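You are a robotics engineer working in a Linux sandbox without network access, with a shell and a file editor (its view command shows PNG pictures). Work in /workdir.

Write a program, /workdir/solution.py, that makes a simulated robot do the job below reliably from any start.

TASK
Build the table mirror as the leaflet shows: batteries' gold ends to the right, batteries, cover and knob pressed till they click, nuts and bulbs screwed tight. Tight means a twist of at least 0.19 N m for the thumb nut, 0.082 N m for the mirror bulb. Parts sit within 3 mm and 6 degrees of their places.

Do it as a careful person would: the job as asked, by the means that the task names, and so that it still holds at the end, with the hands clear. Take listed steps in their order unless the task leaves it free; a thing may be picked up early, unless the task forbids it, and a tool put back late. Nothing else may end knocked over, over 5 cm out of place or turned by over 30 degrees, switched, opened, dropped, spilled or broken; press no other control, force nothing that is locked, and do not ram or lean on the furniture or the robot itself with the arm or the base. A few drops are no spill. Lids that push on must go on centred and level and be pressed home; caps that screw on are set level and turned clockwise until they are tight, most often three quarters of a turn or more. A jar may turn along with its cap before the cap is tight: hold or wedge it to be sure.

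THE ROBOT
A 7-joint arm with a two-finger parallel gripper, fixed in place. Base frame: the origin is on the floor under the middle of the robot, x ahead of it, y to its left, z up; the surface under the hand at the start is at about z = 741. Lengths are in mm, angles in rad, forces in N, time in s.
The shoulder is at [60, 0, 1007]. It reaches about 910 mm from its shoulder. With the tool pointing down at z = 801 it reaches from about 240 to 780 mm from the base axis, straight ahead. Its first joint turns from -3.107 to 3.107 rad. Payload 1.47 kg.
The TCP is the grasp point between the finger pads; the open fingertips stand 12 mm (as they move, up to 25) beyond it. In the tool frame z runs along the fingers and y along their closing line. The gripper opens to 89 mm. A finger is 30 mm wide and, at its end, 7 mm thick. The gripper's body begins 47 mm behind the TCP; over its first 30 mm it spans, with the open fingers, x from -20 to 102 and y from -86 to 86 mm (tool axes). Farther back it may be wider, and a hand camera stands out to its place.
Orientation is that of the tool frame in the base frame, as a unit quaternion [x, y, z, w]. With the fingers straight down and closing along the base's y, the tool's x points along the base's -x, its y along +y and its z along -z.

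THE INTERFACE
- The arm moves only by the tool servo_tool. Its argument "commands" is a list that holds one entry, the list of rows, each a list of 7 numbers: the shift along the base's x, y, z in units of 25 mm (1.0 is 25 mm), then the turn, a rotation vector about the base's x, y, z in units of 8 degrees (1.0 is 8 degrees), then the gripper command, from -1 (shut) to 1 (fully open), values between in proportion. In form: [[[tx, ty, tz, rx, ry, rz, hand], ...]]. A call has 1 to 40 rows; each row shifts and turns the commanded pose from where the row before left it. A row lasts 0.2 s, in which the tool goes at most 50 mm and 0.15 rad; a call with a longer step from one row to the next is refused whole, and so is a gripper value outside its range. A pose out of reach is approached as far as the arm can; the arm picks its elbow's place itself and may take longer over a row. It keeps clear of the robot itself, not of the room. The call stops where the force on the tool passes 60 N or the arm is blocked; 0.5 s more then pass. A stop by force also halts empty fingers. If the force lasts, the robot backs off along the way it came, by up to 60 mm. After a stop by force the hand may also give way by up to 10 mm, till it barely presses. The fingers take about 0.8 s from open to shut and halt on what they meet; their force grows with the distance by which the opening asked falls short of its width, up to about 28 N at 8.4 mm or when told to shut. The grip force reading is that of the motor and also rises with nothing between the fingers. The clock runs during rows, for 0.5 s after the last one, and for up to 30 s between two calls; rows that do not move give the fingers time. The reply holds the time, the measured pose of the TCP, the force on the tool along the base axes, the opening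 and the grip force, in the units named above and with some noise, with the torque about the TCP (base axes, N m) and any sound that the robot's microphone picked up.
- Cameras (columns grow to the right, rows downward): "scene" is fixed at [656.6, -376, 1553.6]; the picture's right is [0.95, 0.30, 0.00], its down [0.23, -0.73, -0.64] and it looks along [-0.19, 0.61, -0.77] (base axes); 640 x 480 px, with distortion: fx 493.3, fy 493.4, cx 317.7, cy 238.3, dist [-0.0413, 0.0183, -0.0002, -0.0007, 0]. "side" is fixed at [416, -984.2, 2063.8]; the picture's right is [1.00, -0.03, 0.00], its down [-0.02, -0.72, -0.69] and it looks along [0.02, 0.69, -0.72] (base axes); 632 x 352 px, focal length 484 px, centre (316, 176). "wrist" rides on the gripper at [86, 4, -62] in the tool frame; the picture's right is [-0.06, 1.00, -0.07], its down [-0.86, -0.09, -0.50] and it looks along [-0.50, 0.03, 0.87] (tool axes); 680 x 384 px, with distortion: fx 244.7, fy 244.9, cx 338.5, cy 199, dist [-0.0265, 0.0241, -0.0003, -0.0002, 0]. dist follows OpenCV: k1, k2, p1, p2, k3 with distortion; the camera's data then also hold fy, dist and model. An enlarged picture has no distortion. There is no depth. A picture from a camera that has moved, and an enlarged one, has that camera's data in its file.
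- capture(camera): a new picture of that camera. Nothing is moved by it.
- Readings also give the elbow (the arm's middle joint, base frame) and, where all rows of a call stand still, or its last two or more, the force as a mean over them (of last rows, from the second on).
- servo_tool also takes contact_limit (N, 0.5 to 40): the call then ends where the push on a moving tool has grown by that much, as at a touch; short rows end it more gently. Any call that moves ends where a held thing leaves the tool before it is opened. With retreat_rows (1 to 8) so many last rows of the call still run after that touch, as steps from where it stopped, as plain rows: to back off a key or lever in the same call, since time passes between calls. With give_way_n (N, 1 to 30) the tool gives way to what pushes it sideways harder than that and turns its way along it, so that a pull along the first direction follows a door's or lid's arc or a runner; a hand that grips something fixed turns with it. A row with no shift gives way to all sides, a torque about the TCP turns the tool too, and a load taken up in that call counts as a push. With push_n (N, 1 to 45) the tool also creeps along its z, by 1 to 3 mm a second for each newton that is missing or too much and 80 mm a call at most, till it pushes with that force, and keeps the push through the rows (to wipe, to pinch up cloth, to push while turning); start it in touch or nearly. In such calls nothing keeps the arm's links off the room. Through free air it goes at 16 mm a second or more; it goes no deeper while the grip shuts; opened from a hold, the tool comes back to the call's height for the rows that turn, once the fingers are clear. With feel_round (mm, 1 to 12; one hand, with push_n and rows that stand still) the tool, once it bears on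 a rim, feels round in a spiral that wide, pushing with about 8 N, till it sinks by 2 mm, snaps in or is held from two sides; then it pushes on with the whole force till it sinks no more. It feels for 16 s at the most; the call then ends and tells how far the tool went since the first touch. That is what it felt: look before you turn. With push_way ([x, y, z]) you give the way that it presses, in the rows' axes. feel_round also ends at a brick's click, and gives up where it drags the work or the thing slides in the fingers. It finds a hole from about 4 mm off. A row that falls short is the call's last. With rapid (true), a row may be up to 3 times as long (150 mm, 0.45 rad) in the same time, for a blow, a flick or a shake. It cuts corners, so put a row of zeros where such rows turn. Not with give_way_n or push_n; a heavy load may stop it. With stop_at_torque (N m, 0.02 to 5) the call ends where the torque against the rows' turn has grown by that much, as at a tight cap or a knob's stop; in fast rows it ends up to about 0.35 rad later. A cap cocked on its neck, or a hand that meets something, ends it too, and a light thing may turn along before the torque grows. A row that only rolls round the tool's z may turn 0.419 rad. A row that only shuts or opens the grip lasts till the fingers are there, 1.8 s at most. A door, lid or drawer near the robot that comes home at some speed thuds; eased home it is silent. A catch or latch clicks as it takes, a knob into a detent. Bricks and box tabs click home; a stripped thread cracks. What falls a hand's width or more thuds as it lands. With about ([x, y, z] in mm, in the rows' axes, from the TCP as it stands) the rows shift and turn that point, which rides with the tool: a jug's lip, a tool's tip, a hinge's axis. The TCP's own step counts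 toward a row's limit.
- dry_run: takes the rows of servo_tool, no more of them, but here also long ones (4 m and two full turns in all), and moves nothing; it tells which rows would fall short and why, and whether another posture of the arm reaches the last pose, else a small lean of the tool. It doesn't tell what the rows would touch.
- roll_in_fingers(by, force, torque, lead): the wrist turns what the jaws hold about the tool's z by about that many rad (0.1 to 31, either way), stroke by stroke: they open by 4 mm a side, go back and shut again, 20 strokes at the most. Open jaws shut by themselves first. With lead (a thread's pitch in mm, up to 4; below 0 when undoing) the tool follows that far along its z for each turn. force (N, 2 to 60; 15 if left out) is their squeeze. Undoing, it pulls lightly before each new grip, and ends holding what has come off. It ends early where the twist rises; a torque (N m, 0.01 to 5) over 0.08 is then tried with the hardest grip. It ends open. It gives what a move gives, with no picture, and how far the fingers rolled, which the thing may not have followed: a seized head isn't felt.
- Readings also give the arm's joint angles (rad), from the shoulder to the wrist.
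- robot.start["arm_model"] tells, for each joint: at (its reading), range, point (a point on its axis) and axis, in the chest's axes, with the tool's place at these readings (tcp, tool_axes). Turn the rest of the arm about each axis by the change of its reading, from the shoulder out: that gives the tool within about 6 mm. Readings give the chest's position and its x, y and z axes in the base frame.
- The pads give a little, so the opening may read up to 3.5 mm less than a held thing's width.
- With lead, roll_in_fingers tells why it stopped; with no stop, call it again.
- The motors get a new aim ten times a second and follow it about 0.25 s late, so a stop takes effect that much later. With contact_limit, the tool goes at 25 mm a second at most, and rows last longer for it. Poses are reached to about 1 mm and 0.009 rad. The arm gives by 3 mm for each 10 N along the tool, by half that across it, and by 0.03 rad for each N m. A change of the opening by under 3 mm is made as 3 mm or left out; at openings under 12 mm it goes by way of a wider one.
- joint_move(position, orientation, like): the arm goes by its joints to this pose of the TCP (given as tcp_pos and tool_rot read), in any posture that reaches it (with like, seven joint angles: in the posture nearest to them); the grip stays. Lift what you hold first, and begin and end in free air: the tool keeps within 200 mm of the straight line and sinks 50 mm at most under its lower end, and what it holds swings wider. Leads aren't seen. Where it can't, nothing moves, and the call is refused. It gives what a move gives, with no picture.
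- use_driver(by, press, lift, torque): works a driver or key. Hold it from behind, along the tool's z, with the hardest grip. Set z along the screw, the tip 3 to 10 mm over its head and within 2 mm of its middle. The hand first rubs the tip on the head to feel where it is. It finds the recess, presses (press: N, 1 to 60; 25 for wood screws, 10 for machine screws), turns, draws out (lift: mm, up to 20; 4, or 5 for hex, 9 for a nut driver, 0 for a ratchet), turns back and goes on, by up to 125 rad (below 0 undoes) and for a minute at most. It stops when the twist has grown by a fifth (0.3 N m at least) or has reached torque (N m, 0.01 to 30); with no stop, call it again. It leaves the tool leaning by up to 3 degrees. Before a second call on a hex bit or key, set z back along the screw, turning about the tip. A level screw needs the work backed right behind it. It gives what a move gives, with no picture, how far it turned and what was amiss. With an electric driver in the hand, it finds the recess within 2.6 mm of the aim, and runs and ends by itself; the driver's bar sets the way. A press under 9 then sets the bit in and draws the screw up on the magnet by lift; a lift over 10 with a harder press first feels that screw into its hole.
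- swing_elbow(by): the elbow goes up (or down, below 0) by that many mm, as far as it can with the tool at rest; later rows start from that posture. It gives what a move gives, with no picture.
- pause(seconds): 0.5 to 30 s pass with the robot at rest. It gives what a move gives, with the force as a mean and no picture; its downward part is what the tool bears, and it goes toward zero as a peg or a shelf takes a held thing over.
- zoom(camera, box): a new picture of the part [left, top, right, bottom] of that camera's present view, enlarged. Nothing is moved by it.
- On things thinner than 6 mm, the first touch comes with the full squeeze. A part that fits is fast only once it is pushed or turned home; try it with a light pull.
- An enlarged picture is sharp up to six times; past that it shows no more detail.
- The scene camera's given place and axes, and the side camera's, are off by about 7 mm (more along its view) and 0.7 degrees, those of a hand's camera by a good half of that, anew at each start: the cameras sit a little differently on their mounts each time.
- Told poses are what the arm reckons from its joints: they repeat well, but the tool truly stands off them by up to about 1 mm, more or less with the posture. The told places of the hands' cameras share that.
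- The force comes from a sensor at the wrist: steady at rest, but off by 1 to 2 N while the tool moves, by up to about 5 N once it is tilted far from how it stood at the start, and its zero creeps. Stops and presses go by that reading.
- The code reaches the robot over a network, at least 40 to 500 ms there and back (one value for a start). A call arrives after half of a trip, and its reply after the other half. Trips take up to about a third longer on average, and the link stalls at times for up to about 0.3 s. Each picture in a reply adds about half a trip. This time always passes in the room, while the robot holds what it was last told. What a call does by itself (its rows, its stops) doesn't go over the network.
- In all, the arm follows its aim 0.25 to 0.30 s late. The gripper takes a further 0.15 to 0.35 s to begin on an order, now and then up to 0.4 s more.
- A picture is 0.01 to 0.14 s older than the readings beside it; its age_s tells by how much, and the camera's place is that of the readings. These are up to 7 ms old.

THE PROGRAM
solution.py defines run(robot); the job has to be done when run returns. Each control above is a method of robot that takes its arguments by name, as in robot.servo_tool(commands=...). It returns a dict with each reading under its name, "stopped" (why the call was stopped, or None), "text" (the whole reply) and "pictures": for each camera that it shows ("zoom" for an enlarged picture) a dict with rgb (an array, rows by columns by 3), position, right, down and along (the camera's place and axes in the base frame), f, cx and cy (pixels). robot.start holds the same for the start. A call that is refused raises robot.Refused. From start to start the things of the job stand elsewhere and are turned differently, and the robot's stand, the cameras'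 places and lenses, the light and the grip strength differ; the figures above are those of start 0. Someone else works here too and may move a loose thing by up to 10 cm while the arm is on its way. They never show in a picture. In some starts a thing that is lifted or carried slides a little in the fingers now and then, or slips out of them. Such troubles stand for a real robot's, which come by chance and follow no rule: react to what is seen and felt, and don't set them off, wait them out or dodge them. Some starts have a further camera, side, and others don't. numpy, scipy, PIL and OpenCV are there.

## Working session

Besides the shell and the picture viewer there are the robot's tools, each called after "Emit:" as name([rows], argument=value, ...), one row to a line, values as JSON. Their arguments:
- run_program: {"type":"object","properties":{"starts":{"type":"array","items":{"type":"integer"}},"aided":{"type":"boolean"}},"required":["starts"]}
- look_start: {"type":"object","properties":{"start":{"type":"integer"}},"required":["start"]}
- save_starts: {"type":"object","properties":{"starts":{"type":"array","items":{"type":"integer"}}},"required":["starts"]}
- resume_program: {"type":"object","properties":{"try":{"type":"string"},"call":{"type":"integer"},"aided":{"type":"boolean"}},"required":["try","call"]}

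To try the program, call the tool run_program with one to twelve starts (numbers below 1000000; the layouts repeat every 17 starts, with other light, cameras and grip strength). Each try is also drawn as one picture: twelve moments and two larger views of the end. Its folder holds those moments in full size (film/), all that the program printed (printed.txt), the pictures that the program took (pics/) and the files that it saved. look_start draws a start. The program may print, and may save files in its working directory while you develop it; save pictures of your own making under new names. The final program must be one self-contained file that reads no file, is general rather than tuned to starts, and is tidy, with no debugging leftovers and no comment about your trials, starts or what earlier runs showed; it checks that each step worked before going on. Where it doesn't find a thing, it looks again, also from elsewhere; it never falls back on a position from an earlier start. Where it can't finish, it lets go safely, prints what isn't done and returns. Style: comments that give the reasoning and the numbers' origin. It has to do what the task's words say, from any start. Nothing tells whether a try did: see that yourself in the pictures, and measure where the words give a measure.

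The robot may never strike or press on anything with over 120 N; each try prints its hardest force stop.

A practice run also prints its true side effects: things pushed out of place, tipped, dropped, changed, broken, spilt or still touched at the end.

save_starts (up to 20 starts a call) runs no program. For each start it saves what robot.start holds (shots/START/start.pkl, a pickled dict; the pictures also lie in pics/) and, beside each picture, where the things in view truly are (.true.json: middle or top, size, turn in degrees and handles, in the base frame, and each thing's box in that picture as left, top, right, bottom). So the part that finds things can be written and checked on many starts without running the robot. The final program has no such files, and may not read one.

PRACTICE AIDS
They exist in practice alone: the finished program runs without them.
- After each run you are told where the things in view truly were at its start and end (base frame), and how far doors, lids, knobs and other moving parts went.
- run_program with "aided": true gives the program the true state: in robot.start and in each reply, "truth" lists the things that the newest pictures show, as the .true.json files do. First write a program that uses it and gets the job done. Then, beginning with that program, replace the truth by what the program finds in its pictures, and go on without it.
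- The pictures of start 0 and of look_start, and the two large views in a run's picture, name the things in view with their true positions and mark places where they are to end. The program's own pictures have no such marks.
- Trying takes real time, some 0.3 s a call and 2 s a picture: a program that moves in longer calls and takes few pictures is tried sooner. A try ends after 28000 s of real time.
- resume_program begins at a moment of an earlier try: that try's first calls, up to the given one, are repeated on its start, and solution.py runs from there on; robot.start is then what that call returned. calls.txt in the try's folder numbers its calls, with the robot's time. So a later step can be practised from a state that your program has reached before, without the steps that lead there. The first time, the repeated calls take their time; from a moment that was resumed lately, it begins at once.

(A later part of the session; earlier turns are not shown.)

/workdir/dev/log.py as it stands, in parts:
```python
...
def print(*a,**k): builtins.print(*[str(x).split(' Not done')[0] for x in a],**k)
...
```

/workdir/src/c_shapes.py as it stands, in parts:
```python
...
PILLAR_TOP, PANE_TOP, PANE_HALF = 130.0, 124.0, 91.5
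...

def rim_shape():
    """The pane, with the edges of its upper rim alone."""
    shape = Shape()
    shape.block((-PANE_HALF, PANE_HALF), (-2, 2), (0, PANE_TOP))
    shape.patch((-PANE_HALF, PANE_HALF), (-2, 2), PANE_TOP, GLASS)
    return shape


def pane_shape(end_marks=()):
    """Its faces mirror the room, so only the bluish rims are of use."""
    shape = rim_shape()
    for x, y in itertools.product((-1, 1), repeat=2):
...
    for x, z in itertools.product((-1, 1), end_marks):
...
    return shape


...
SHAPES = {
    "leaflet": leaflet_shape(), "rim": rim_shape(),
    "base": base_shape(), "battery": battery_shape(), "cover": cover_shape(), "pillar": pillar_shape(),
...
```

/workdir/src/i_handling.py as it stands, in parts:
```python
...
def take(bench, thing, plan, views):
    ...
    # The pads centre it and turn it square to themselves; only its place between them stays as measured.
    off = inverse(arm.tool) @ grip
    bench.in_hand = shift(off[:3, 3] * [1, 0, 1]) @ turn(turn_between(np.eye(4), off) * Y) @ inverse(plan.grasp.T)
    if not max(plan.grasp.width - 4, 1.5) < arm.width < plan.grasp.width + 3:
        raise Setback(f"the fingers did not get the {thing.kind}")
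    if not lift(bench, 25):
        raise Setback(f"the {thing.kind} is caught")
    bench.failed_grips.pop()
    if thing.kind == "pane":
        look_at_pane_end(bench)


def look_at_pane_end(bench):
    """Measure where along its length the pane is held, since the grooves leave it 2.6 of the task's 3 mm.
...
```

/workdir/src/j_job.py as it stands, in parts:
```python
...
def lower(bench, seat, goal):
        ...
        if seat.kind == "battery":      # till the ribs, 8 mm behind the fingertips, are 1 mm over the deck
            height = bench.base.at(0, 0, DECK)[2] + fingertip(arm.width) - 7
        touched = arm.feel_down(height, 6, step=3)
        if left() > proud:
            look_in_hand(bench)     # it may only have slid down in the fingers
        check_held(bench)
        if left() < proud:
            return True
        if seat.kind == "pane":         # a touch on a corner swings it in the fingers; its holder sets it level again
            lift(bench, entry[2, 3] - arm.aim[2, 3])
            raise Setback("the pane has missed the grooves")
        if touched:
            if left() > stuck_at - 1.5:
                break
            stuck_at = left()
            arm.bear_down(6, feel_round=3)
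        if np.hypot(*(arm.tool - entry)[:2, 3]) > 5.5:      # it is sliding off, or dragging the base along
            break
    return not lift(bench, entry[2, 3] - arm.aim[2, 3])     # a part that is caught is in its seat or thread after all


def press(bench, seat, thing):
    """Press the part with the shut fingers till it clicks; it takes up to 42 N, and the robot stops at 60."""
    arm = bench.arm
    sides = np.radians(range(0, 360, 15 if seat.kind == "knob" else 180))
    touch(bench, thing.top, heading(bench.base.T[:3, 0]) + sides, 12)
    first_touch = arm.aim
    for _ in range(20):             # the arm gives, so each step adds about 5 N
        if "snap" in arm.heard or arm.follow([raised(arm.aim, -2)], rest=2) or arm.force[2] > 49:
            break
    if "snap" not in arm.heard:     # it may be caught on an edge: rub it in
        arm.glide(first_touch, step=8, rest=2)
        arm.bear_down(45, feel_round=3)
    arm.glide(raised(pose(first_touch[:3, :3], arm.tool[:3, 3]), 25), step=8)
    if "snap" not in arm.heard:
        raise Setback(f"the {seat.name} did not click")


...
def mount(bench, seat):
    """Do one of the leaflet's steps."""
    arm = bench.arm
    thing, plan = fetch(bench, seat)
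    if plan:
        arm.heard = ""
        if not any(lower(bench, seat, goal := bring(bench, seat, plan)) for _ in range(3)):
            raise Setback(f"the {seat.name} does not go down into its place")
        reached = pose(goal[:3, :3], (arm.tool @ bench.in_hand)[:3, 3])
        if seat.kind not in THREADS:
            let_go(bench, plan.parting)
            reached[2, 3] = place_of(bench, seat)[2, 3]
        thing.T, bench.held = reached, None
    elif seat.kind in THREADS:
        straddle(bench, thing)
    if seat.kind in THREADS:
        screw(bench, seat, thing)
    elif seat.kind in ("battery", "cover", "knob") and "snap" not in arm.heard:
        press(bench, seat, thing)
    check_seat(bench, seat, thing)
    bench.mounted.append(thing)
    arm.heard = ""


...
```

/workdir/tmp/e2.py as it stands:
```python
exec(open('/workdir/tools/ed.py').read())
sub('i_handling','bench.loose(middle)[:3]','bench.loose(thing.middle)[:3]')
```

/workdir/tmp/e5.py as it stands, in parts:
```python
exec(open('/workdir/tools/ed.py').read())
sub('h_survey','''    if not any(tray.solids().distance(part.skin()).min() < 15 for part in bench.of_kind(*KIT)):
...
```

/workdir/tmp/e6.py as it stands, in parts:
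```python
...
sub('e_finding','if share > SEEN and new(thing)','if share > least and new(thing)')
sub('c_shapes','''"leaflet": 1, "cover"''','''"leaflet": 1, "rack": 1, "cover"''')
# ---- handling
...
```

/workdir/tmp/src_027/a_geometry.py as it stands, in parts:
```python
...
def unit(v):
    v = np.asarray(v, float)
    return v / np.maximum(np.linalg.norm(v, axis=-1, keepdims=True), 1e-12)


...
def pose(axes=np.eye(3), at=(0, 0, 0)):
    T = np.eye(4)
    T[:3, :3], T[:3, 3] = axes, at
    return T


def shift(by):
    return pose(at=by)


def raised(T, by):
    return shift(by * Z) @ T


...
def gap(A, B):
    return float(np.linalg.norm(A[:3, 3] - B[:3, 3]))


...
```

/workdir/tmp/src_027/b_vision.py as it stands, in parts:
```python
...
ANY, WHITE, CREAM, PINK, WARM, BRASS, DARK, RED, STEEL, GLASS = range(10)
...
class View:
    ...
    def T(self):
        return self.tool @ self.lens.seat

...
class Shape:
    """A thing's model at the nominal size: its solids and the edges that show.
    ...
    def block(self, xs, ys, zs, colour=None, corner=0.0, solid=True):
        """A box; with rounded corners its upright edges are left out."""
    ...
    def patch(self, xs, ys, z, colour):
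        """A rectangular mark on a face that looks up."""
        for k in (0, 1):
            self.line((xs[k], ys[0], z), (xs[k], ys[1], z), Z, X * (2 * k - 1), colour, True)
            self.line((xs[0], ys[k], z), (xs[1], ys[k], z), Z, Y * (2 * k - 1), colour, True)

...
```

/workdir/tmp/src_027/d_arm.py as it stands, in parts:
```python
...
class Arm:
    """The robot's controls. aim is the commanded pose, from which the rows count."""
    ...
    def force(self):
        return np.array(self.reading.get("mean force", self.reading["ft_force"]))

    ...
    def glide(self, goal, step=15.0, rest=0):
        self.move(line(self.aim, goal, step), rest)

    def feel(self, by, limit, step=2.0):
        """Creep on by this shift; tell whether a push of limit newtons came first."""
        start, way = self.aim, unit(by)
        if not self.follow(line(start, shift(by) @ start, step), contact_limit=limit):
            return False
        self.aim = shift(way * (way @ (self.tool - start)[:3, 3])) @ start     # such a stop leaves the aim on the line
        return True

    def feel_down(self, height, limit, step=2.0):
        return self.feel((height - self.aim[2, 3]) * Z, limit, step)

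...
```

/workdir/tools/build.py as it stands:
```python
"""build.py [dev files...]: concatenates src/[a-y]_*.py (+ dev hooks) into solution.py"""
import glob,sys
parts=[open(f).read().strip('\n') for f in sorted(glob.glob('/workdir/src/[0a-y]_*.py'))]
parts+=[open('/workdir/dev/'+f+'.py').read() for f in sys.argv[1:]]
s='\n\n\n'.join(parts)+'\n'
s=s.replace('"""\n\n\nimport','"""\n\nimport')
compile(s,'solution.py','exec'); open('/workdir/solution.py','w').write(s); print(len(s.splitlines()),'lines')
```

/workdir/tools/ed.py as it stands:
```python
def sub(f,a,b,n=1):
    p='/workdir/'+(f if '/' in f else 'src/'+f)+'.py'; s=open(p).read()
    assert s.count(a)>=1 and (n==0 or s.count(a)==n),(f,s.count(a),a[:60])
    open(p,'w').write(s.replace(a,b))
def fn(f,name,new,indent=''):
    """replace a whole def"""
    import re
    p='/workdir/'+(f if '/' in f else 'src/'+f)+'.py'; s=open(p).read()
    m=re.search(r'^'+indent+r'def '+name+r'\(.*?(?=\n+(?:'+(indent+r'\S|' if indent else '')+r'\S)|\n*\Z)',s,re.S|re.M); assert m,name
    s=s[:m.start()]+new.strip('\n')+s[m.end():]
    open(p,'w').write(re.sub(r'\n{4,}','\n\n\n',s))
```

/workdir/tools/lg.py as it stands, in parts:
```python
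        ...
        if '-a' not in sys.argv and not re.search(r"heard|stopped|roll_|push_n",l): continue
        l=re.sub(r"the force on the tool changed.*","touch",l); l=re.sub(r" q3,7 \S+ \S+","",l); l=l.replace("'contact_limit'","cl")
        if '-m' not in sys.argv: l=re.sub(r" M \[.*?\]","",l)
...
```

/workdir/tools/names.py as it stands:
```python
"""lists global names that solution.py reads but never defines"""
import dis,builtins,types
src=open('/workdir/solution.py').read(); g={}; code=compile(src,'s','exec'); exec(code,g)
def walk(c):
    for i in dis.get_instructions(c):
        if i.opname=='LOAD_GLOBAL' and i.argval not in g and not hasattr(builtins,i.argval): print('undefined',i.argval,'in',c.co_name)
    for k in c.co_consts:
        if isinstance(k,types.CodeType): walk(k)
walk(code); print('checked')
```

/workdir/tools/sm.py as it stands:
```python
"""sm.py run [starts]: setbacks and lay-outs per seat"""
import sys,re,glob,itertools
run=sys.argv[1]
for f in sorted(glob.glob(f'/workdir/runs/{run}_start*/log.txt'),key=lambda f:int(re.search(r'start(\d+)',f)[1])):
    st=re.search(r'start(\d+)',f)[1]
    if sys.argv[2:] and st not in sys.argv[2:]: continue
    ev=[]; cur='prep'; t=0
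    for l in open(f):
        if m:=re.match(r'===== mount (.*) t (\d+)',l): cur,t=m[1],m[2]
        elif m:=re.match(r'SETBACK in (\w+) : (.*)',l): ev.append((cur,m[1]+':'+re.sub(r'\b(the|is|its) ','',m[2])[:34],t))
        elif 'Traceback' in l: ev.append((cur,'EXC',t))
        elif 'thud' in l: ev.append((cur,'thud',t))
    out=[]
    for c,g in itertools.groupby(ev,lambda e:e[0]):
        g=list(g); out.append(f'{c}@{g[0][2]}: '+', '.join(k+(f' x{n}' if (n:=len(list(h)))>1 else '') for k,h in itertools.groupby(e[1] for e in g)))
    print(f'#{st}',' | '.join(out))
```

```bash
cd /workdir && grep " 493.4 s" runs/039_start501/calls.txt; grep " 614.2 s" runs/039_start505/calls.txt; cat > dev/paneplay2.py <<'EOF'
def run(robot):
    arm=Arm(robot); arm.opening=0
    arm.glide(raised(arm.aim,2),step=2,rest=2)
    home=arm.aim; t0=arm.tool; way=unit(home[:3,0]*[1,1,0]); print('way',way.round(2))
    for limit,step in ((1,0.5),(1.5,1),(1,0.5)):
        out=[]
        for side in (1,-1):
            hit=arm.feel(side*7*way,limit,step=step)
            out.append('%s %.1f F%.1f'%(hit,(arm.tool-t0)[:3,3]@way,arm.force@way)); arm.glide(home,step=2,rest=1)
        print(limit,step,out,arm.reading['t'])
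EOF
python3 tools/build.py paneplay2
```

```text
341 493.4 s servo_tool
357 614.2 s servo_tool
2114 lines
```

Emit:
resume_program(try="039_start501", call=341)

```text
start 501: the program ran to its end; ended at 517 s after 14 calls; force stops 0; side effects: mirror glass is still touched; picture: runs/040_start501/film.png
truly, at the start (base frame, mm): table mirror base middle [405.0, 416.0, 843.0], turned -24.0 degrees; grooved pillar middle [125.0, 609.0, 818.0], turned -56.0 degrees; grooved pillar middle [184.0, 560.0, 818.0], turned -29.0 degrees; mirror pane middle [193.0, 637.0, 814.0], turned 149.0 degrees; light bar middle [123.0, 521.0, 776.0], turned 144.0 degrees; brush cup middle [641.0, 83.0, 781.0], turned 42.0 degrees; battery middle [583.0, 241.0, 761.0], turned 59.0 degrees; battery middle [640.0, 257.0, 761.0], turned -169.0 degrees; battery cover middle [610.0, 155.0, 761.0], turned -152.0 degrees; thumb nut middle [626.0, 311.0, 761.0], turned 23.0 degrees; thumb nut middle [666.0, 201.0, 761.0], turned 96.0 degrees; mirror bulb middle [637.0, 383.0, 762.0], turned 160.0 degrees; mirror bulb middle [761.0, 292.0, 762.0], turned 110.0 degrees; mirror bulb middle [777.0, 138.0, 769.0], turned -124.0 degrees; dimmer knob middle [727.0, 126.0, 762.0], turned -93.0 degrees; mirror frame tray middle [152.0, 568.0, 762.0], turned -31.0 degrees
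truly, at the end (base frame, mm): table mirror base middle [409.0, 422.0, 843.0], turned -24.0 degrees; grooved pillar middle [514.0, 423.0, 843.0], turned 156.0 degrees; grooved pillar middle [338.0, 501.0, 843.0], turned -24.0 degrees; mirror pane middle [426.0, 462.0, 847.0], turned 156.0 degrees; light bar middle [122.0, 521.0, 776.0], turned 144.0 degrees; brush cup middle [641.0, 83.0, 781.0], turned 42.0 degrees; battery middle [404.0, 412.0, 768.0], turned -24.0 degrees; battery middle [393.0, 387.0, 768.0], turned -23.0 degrees; battery cover middle [399.0, 399.0, 787.0], turned -24.0 degrees; thumb nut middle [626.0, 311.0, 761.0], turned 23.0 degrees; thumb nut middle [666.0, 201.0, 761.0], turned 96.0 degrees; mirror bulb middle [637.0, 383.0, 762.0], turned 160.0 degrees; mirror bulb middle [761.0, 292.0, 762.0], turned 110.0 degrees; mirror bulb middle [777.0, 138.0, 769.0], turned -124.0 degrees; dimmer knob middle [727.0, 126.0, 762.0], turned -93.0 degrees; table mirror leaflet middle [708.0, 520.0, 882.0], turned -37.0 degrees
way [-0.92  0.4   0.  ]
1 0.5 ['True 0.9 F-1.0', 'True -4.5 F0.5'] 502.5
1.5 1 ['True 0.9 F-1.0', 'True -4.5 F0.5'] 508.9
1 0.5 ['True 1.0 F-0.7', 'True -4.6 F0.7'] 516.7
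```

Emit:
resume_program(try="039_start505", call=357)

```text
start 505: the program ran to its end; ended at 639 s after 14 calls; force stops 0; side effects: mirror glass is still touched; picture: runs/041_start505/film.png
truly, at the start (base frame, mm): table mirror base middle [470.0, 221.0, 834.0], turned -82.0 degrees; grooved pillar middle [261.0, 502.0, 809.0], turned -72.0 degrees; grooved pillar middle [320.0, 402.0, 809.0], turned -55.0 degrees; mirror pane middle [326.0, 496.0, 806.0], turned 124.0 degrees; light bar middle [207.0, 417.0, 768.0], turned 124.0 degrees; brush cup middle [634.0, -131.0, 773.0], turned 43.0 degrees; battery middle [567.0, 3.0, 757.0], turned 118.0 degrees; battery middle [528.0, -17.0, 757.0], turned 118.0 degrees; battery cover middle [581.0, -82.0, 753.0], turned -72.0 degrees; thumb nut middle [677.0, -66.0, 753.0], turned -155.0 degrees; thumb nut middle [633.0, -47.0, 753.0], turned 71.0 degrees; mirror bulb middle [617.0, 122.0, 758.0], turned 30.0 degrees; mirror bulb middle [703.0, 43.0, 787.0], turned 152.0 degrees; mirror bulb middle [725.0, -78.0, 779.0], turned -33.0 degrees; dimmer knob middle [619.0, 25.0, 754.0], turned -178.0 degrees; bulb and battery tray middle [626.0, -48.0, 751.0], turned -62.0 degrees
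truly, at the end (base frame, mm): table mirror base middle [470.0, 221.0, 834.0], turned -82.0 degrees; grooved pillar middle [525.0, 132.0, 834.0], turned 98.0 degrees; grooved pillar middle [499.0, 322.0, 834.0], turned -82.0 degrees; mirror pane middle [512.0, 227.0, 838.0], turned 98.0 degrees; light bar middle [207.0, 417.0, 768.0], turned 124.0 degrees; brush cup middle [634.0, -131.0, 773.0], turned 43.0 degrees; battery middle [458.0, 219.0, 760.0], turned -82.0 degrees; battery middle [431.0, 216.0, 760.0], turned -82.0 degrees; battery cover middle [445.0, 218.0, 778.0], turned -82.0 degrees; thumb nut middle [677.0, -66.0, 753.0], turned -155.0 degrees; thumb nut middle [633.0, -47.0, 753.0], turned 71.0 degrees; mirror bulb middle [617.0, 123.0, 758.0], turned 28.0 degrees; mirror bulb middle [703.0, 43.0, 787.0], turned 152.0 degrees; mirror bulb middle [725.0, -78.0, 779.0], turned -33.0 degrees; dimmer knob middle [619.0, 25.0, 754.0], turned -178.0 degrees; table mirror leaflet middle [819.0, 189.0, 874.0], turned -62.0 degrees
way [ 0.14 -0.99 -0.  ]
1 0.5 ['True 2.8 F-1.5', 'True -2.4 F0.6'] 623.6
1.5 1 ['True 3.1 F-1.1', 'True -2.4 F0.2'] 630.4
1 0.5 ['True 3.0 F-0.8', 'True -2.7 F0.6'] 638.5
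```

```bash
cd /workdir && cat > tmp/e1.py <<'EOF'
exec(open('/workdir/tools/ed.py').read())
fn('i_handling','look_at_pane_end','')
sub('i_handling','''    if thing.kind == "pane":
        look_at_pane_end(bench)
''','')
sub('c_shapes','''def rim_shape():
    """The pane, with the edges of its upper rim alone."""
    shape = Shape()
    shape.block((-PANE_HALF, PANE_HALF), (-2, 2), (0, PANE_TOP))
    shape.patch((-PANE_HALF, PANE_HALF), (-2, 2), PANE_TOP, GLASS)
    return shape


def pane_shape(end_marks=()):
    """Its faces mirror the room, so only the bluish rims are of use."""
    shape = rim_shape()
''','''def pane_shape(end_marks=()):
    """Its faces mirror the room, so only the bluish rims are of use."""
    shape = Shape()
    shape.block((-PANE_HALF, PANE_HALF), (-2, 2), (0, PANE_TOP))
    shape.patch((-PANE_HALF, PANE_HALF), (-2, 2), PANE_TOP, GLASS)
''')
sub('c_shapes',' "rim": rim_shape(),','')
sub('j_job','''def press(bench, seat, thing):
''','''def centre_pane(bench):
    """The grooves leave the pane 2.8 mm to each side, nearly all of the task's 3: feel for both stops and go between."""
    arm, along, stops = bench.arm, bench.base.T[:3, 0], []
    start = raised(arm.aim, 2)
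    for side in (-1, 1):
        arm.glide(start, step=2, rest=1)
        arm.feel(6 * side * along, 1.5, step=1)
        stops.append(arm.aim)
    arm.glide(shift(-min(gap(*stops) / 2, 2.8) * along) @ arm.aim, step=1, rest=1)      # if more, the base slid
    arm.feel_down(start[2, 3] - 6, 3, step=1)


def press(bench, seat, thing):
''')
sub('j_job','''        reached = pose(goal[:3, :3], (arm.tool @ bench.in_hand)[:3, 3])
''','''        if seat.kind == "pane":
            centre_pane(bench)
        reached = pose(goal[:3, :3], (arm.tool @ bench.in_hand)[:3, 3])
''')
EOF
python3 tmp/e1.py && python3 tools/build.py log && python3 tools/names.py; diff -r tmp/src_027 src | grep -v "^[0-9-]" | cut -c1-150
```

```text
2167 lines
checked
diff -r tmp/src_027/c_shapes.py src/c_shapes.py
< PILLAR_TOP, PANE_TOP = 130.0, 124.0
> PILLAR_TOP, PANE_TOP, PANE_HALF = 130.0, 124.0, 91.5
<     shape.block((-91.5, 91.5), (-2, 2), (0, PANE_TOP))
<     shape.patch((-91.5, 91.5), (-2, 2), PANE_TOP, GLASS)
>     shape.block((-PANE_HALF, PANE_HALF), (-2, 2), (0, PANE_TOP))
>     shape.patch((-PANE_HALF, PANE_HALF), (-2, 2), PANE_TOP, GLASS)
<         shape.line((91.5 * x, 2 * y, 0), (91.5 * x, 2 * y, PANE_TOP), x * X, y * Y, ANY)
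>         shape.line((PANE_HALF * x, 2 * y, 0), (PANE_HALF * x, 2 * y, PANE_TOP), x * X, y * Y, ANY)
<         shape.line((91.5 * x, -2, z), (91.5 * x, 2, z), Z, x * X, ANY, True)
>         shape.line((PANE_HALF * x, -2, z), (PANE_HALF * x, 2, z), Z, x * X, ANY, True)
diff -r tmp/src_027/h_survey.py src/h_survey.py
<     white = np.median(np.reshape(colours, (-1, 3)), 0) + 1
<     lens.balance = np.float32(lens.balance * white.mean() / white)
>     """Take these colours, as seen with the present balance, to be white. Overexposed ones have lost their cast."""
>     raw = colours / lens.balance
>     peak = raw.max(1)
>     white = np.median(raw[peak <= max(np.percentile(peak, 20), 240)], 0) + 1
>     lens.balance = np.float32(white.mean() / white)
<     balance_white(lens, [view.colours(view.project(spots)) for view in views[::4]])
>     balance_white(lens, np.concatenate([view.colours(uv := view.project(spots))[view.holds(uv)] for view in views]))
>     roughly = tray.T = raised(tray.T, bench.table - tray.T[2, 3])
<     if not any(tray.solids().distance(part.skin()).min() < 15 for part in bench.of_kind(*KIT)):
<         return []
<     racks = [Thing("rack", T, tray.scale) for T in tray.T @ symmetries("tray")]
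<     return [(fit(rack, layers.views, 4, (2, 2, 0), (0, 0, 0.01), bench.obstacles(tray)), rack, tray) for rack in racks]
>     on_it = [part.kind for part in bench.of_kind(*KIT) if tray.solids().distance(part.skin()).min() < 15]
>     hint = 0.1 * (on_it.count("battery") + on_it.count("bulb"))     # the rack and its cradles are for these
>     racks = [Thing("rack", T, tray.scale) for T in roughly @ symmetries("tray") if on_it]
>     return [(hint + fit(rack, layers.views, 9, (4.5, 4.5, 0), (0, 0, 0.02), bench.obstacles(tray)), rack, tray)
>             for rack in racks]
diff -r tmp/src_027/j_job.py src/j_job.py
<     Seat("rear battery", "battery", (0, WELL_Y + CELL_PITCH / 2, 17.5), LYING, 14, 15),    # gold end to the right
<     Seat("front battery", "battery", (0, WELL_Y - CELL_PITCH / 2, 17.5), LYING, 14, 15),
>     Seat("rear battery", "battery", (0, WELL_Y + CELL_PITCH / 2, 19), LYING, 14, 13.5),    # gold end to the right
>     Seat("front battery", "battery", (0, WELL_Y - CELL_PITCH / 2, 19), LYING, 14, 13.5),
< DROP = 12.0     # the fingers' ribs do not fit the well: a battery may have to be let go this far over its place
> DROP = 10.5     # the fingers' ribs do not fit the well: a battery may have to be let go this far over its place
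> def centre_pane(bench):
>     """The grooves leave the pane 2.8 mm to each side, nearly all of the task's 3: feel for both stops and go between."""
>     arm, along, stops = bench.arm, bench.base.T[:3, 0], []
>     start = raised(arm.aim, 2)
>     for side in (-1, 1):
>         arm.glide(start, step=2, rest=1)
>         arm.feel(6 * side * along, 1.5, step=1)
>         stops.append(arm.aim)
>     arm.glide(shift(-min(gap(*stops) / 2, 2.8) * along) @ arm.aim, step=1, rest=1)      # if more, the base slid
>     arm.feel_down(start[2, 3] - 6, 3, step=1)
> 
> 
> def on_its_thread(bench, seat, thing):
>     """Measure the part again between the open fingers; tell whether it shows there."""
>     doubt = 0.7                 # a nut's twist may shift the base, so the nut is followed from look to look
>     if seat.kind == "bulb":     # a bulb's pale outline would draw the fit farther and farther off its socket
>         thing.T[:2, 3], doubt = place_of(bench, seat)[:2, 3], 0.3
>     return fit(thing, [bench.arm.look(thing.skin(), 15)], 4, (doubt, doubt, 3), 0, bench.obstacles(thing)) >= GLIMPSED
> 
> 
<         if fit(thing, [arm.look(thing.skin(), 15)], 4, (0.7, 0.7, 3), 0, bench.obstacles(thing)) < GLIMPSED:
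>         if not on_its_thread(bench, seat, thing):
>         if seat.kind == "pane":
>             centre_pane(bench)
```

Emit:
run_program(starts=[501,506,507])

```text
start 501: the program ran to its end; ended at 2118 s after 1095 calls; force stops 0; side effects: none; picture: runs/042_start501/film.png
truly, at the start (base frame, mm): table mirror base middle [405.0, 416.0, 843.0], turned -24.0 degrees; grooved pillar middle [125.0, 609.0, 818.0], turned -56.0 degrees; grooved pillar middle [184.0, 560.0, 818.0], turned -29.0 degrees; mirror pane middle [193.0, 637.0, 814.0], turned 149.0 degrees; light bar middle [123.0, 521.0, 776.0], turned 144.0 degrees; brush cup middle [641.0, 83.0, 781.0], turned 42.0 degrees; battery middle [583.0, 241.0, 761.0], turned 59.0 degrees; battery middle [640.0, 257.0, 761.0], turned -169.0 degrees; battery cover middle [610.0, 155.0, 761.0], turned -152.0 degrees; thumb nut middle [626.0, 311.0, 761.0], turned 23.0 degrees; thumb nut middle [666.0, 201.0, 761.0], turned 96.0 degrees; mirror bulb middle [637.0, 383.0, 762.0], turned 160.0 degrees; mirror bulb middle [761.0, 292.0, 762.0], turned 110.0 degrees; mirror bulb middle [777.0, 138.0, 769.0], turned -124.0 degrees; dimmer knob middle [727.0, 126.0, 762.0], turned -93.0 degrees; mirror frame tray middle [152.0, 568.0, 762.0], turned -31.0 degrees
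truly, at the end (base frame, mm): table mirror base middle [408.0, 431.0, 843.0], turned -24.0 degrees; grooved pillar middle [514.0, 432.0, 843.0], turned 155.0 degrees; grooved pillar middle [338.0, 509.0, 843.0], turned -24.0 degrees; mirror pane middle [426.0, 470.0, 845.0], turned 156.0 degrees; light bar middle [426.0, 470.0, 920.0], turned 156.0 degrees; brush cup middle [321.0, 438.0, 806.0], turned -164.0 degrees; battery middle [404.0, 420.0, 768.0], turned -23.0 degrees; battery middle [393.0, 395.0, 768.0], turned -23.0 degrees; battery cover middle [398.0, 407.0, 787.0], turned -24.0 degrees; thumb nut middle [336.0, 509.0, 929.0], turned -14.0 degrees; thumb nut middle [515.0, 431.0, 929.0], turned 85.0 degrees; mirror bulb middle [379.0, 491.0, 953.0], turned 22.0 degrees; mirror bulb middle [426.0, 470.0, 953.0], turned 138.0 degrees; mirror bulb middle [472.0, 450.0, 953.0], turned -113.0 degrees; dimmer knob middle [473.0, 370.0, 788.0], turned -68.0 degrees; table mirror leaflet middle [708.0, 520.0, 882.0], turned -37.0 degrees
The table mirror is built. Twists borne, in N m: nut 0.31, nut 0.26, bulb 0.44, bulb 0.47, bulb 0.43.

start 506: the program ran to its end; ended at 1648 s after 975 calls; force stops 0; side effects: none; picture: runs/042_start506/film.png
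truly, at the start (base frame, mm): table mirror base middle [449.0, -69.0, 833.0], turned -80.0 degrees; grooved pillar middle [415.0, 301.0, 805.0], turned -102.0 degrees; grooved pillar middle [398.0, 161.0, 805.0], turned -110.0 degrees; mirror pane middle [469.0, 242.0, 802.0], turned 87.0 degrees; light bar middle [310.0, 260.0, 761.0], turned -92.0 degrees; brush cup middle [417.0, -486.0, 766.0], turned -169.0 degrees; battery middle [401.0, -311.0, 744.0], turned 13.0 degrees; battery middle [357.0, -331.0, 744.0], turned 97.0 degrees; battery cover middle [403.0, -404.0, 745.0], turned -128.0 degrees; thumb nut middle [474.0, -317.0, 745.0], turned 63.0 degrees; thumb nut middle [485.0, -484.0, 745.0], turned -79.0 degrees; mirror bulb middle [530.0, -297.0, 773.0], turned -134.0 degrees; mirror bulb middle [541.0, -375.0, 773.0], turned -160.0 degrees; mirror bulb middle [629.0, -491.0, 747.0], turned -9.0 degrees; dimmer knob middle [496.0, -354.0, 746.0], turned -98.0 degrees; mirror frame tray middle [383.0, 247.0, 746.0], turned -93.0 degrees
truly, at the end (base frame, mm): table mirror base middle [453.0, -67.0, 833.0], turned -81.0 degrees; grooved pillar middle [515.0, -161.0, 833.0], turned 99.0 degrees; grooved pillar middle [482.0, 43.0, 833.0], turned -81.0 degrees; mirror pane middle [498.0, -59.0, 835.0], turned 99.0 degrees; light bar middle [499.0, -60.0, 916.0], turned -81.0 degrees; brush cup middle [407.0, 16.0, 793.0], turned 45.0 degrees; battery middle [441.0, -69.0, 752.0], turned -81.0 degrees; battery middle [412.0, -74.0, 752.0], turned -80.0 degrees; battery cover middle [426.0, -71.0, 772.0], turned -80.0 degrees; thumb nut middle [481.0, 45.0, 925.0], turned 143.0 degrees; thumb nut middle [516.0, -163.0, 925.0], turned -142.0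 degrees; mirror bulb middle [490.0, -6.0, 952.0], turned 156.0 degrees; mirror bulb middle [499.0, -60.0, 952.0], turned 137.0 degrees; mirror bulb middle [507.0, -114.0, 952.0], turned 104.0 degrees; dimmer knob middle [437.0, -160.0, 774.0], turned -103.0 degrees; bulb and battery tray middle [463.0, -385.0, 742.0], turned -83.0 degrees
The table mirror is built. Twists borne, in N m: nut 0.26, nut 0.29, bulb 0.34, bulb 0.36, bulb 0.48.

start 507: the program ran to its end; ended at 1892 s after 963 calls; force stops 0; side effects: none; picture: runs/042_start507/film.png
truly, at the start (base frame, mm): table mirror base middle [445.0, 454.0, 836.0], turned -19.0 degrees; grooved pillar middle [123.0, 646.0, 810.0], turned -46.0 degrees; grooved pillar middle [189.0, 534.0, 810.0], turned -63.0 degrees; mirror pane middle [231.0, 643.0, 807.0], turned 118.0 degrees; light bar middle [117.0, 578.0, 769.0], turned 122.0 degrees; brush cup middle [657.0, 83.0, 774.0], turned 22.0 degrees; battery middle [549.0, 202.0, 758.0], turned 141.0 degrees; battery middle [521.0, 169.0, 754.0], turned 72.0 degrees; battery cover middle [589.0, 118.0, 754.0], turned 57.0 degrees; thumb nut middle [565.0, 233.0, 754.0], turned -92.0 degrees; thumb nut middle [604.0, 207.0, 754.0], turned 101.0 degrees; mirror bulb middle [613.0, 281.0, 780.0], turned 160.0 degrees; mirror bulb middle [670.0, 235.0, 780.0], turned -177.0 degrees; mirror bulb middle [759.0, 162.0, 777.0], turned -84.0 degrees; dimmer knob middle [688.0, 139.0, 755.0], turned -40.0 degrees; bulb and battery tray middle [623.0, 179.0, 752.0], turned -39.0 degrees
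truly, at the end (base frame, mm): table mirror base middle [446.0, 450.0, 836.0], turned -12.0 degrees; grooved pillar middle [549.0, 472.0, 836.0], turned 168.0 degrees; grooved pillar middle [362.0, 513.0, 836.0], turned -12.0 degrees; mirror pane middle [456.0, 492.0, 837.0], turned 168.0 degrees; light bar middle [454.0, 492.0, 913.0], turned -13.0 degrees; brush cup middle [359.0, 439.0, 799.0], turned -149.0 degrees; battery middle [443.0, 439.0, 761.0], turned -12.0 degrees; battery middle [438.0, 412.0, 762.0], turned -12.0 degrees; battery cover middle [441.0, 426.0, 780.0], turned 168.0 degrees; thumb nut middle [360.0, 512.0, 921.0], turned 173.0 degrees; thumb nut middle [550.0, 471.0, 921.0], turned -50.0 degrees; mirror bulb middle [405.0, 503.0, 945.0], turned -164.0 degrees; mirror bulb middle [454.0, 492.0, 945.0], turned -138.0 degrees; mirror bulb middle [504.0, 481.0, 945.0], turned -37.0 degrees; dimmer knob middle [521.0, 404.0, 781.0], turned -72.0 degrees; table mirror leaflet middle [738.0, 540.0, 875.0], turned -44.0 degrees
The table mirror is built. Twists borne, in N m: nut 0.28, nut 0.29, bulb 0.43, bulb 0.26, bulb 0.19.
```

```bash
cd /workdir; python3 tools/sm.py 042; for s in 501 506 507; do echo "#$s"; awk '/===== mount pane/,/===== mount light bar/' runs/042_start$s/log.txt | awk '/< lower/,/> check_seat/' | grep "servo" | head -6 | sed -E "s/M \[.*q3,7 [-0-9.]+ [-0-9.]+//; s/: the force on.*//; s/'contact_limit'//" | cut -c1-140; grep -E "fit .* bulb .* r 4 " runs/042_start$s/log.txt | awk '{print $8}' | sort | head -4 | tr '\n' ' '; echo; done
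```

```text
#501 
#506 
#507 
#501
   . 488.5 servo 2  [423.3, 461.3, 903.4] err [ 0.45  0.3  -0.7 ] F [ 0.2  0.1 -0.8]  
   . 490.1 servo 6 {: 1.5} [421.6, 461.5, 903.8] err [0. 0. 0.] F [ 1.2  0.1 -0.4]  stopped in row 5
   . 491.2 servo 2  [422.9, 461.2, 903.2] err [ 0.05  0.2  -0.9 ] F [ 0.2  0.3 -0.9]  
   . 493.4 servo 6 {: 1.5} [426.5, 460.2, 903.8] err [0. 0. 0.] F [-0.5  0.6 -0.4]  stopped in row 6
   . 494.9 servo 4  [424.1, 460.5, 904.0] err [ 0.18 -0.04 -0.1 ] F [ 0.4  0.5 -1. ]  
   . 496.7 servo 6 {: 3} [424.4, 460.8, 901.9] err [0. 0. 0.] F [0.4 0.  0.7]  stopped in row 5
0.55 0.60 0.62 0.62 
#506
   . 478.6 servo 2  [494.2, -62.9, 896.3] err [ 0.27  0.17 -0.3 ] F [ 0.1  0.1 -1.5]  
   . 480.4 servo 7 {: 1.5} [493.6, -60.2, 896.7] err [0. 0. 0.] F [-0.1 -0.6 -1.4]  stopped in row 6
   . 481.5 servo 3  [494.4, -62.9, 896.6] err [0.47 0.17 0.  ] F [-0.1  0.1 -1.7]  
   . 483.4 servo 7 {: 1.5} [494.6, -65.5, 896.6] err [0. 0. 0.] F [-0.1  0.7 -1.3]  stopped in row 7
   . 484.8 servo 4  [493.6, -62.6, 896.6] err [-0.3   0.28  0.  ] F [ 0.1  0.2 -1.6]  
   . 486.5 servo 6 {: 3} [494.3, -62.9, 894.5] err [0. 0. 0.] F [-0.3 -0.1  0.9]  stopped in row 6
0.47 0.55 0.56 0.56 
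#507
   . 513.9 servo 2  [459.0, 495.4, 895.5] err [-0.02  0.61  0.  ] F [ 0.1 -0.4 -0.7]  
   . 516.0 servo 7 {: 1.5} [456.0, 496.5, 895.2] err [0. 0. 0.] F [ 0.5 -0.8 -0.2]  stopped in row 7
   . 517.3 servo 3  [459.2, 495.0, 895.6] err [0.18 0.21 0.1 ] F [-0.3 -0.4 -0.5]  
   . 518.9 servo 7 {: 1.5} [460.8, 495.3, 894.9] err [0. 0. 0.] F [-1.7 -0.5 -0.1]  stopped in row 4
   . 520.3 servo 4  [458.7, 496.0, 895.7] err [0.57 0.9  0.2 ] F [-0.4 -1.3 -0.8]  
   . 522.2 servo 6 {: 3} [458.3, 495.6, 893.7] err [0. 0. 0.] F [-0.6 -0.7  0.9]  stopped in row 6
0.58 0.59 0.61 0.61 
```

```bash
cd /workdir && python3 tools/build.py && python3 tools/names.py && cp solution.py tmp/solution_043.py && rm -rf tmp/src_043 && cp -r src tmp/src_043; grep -nE "open\(|pickle|truth|dev hooks|note\(|TODO|debug|start [0-9]|trial run|earlier" solution.py; grep -n "print(" solution.py; awk 'length>130' solution.py | wc -l
```

```text
2094 lines
checked
2090:        print(f"The table mirror is built. Twists borne, in N m: {twists}.")
2092:        print(f"Stopped, since {why}. Not done: {', '.join(seat.name for seat in SEATS[len(bench.mounted):])}.")
1
```

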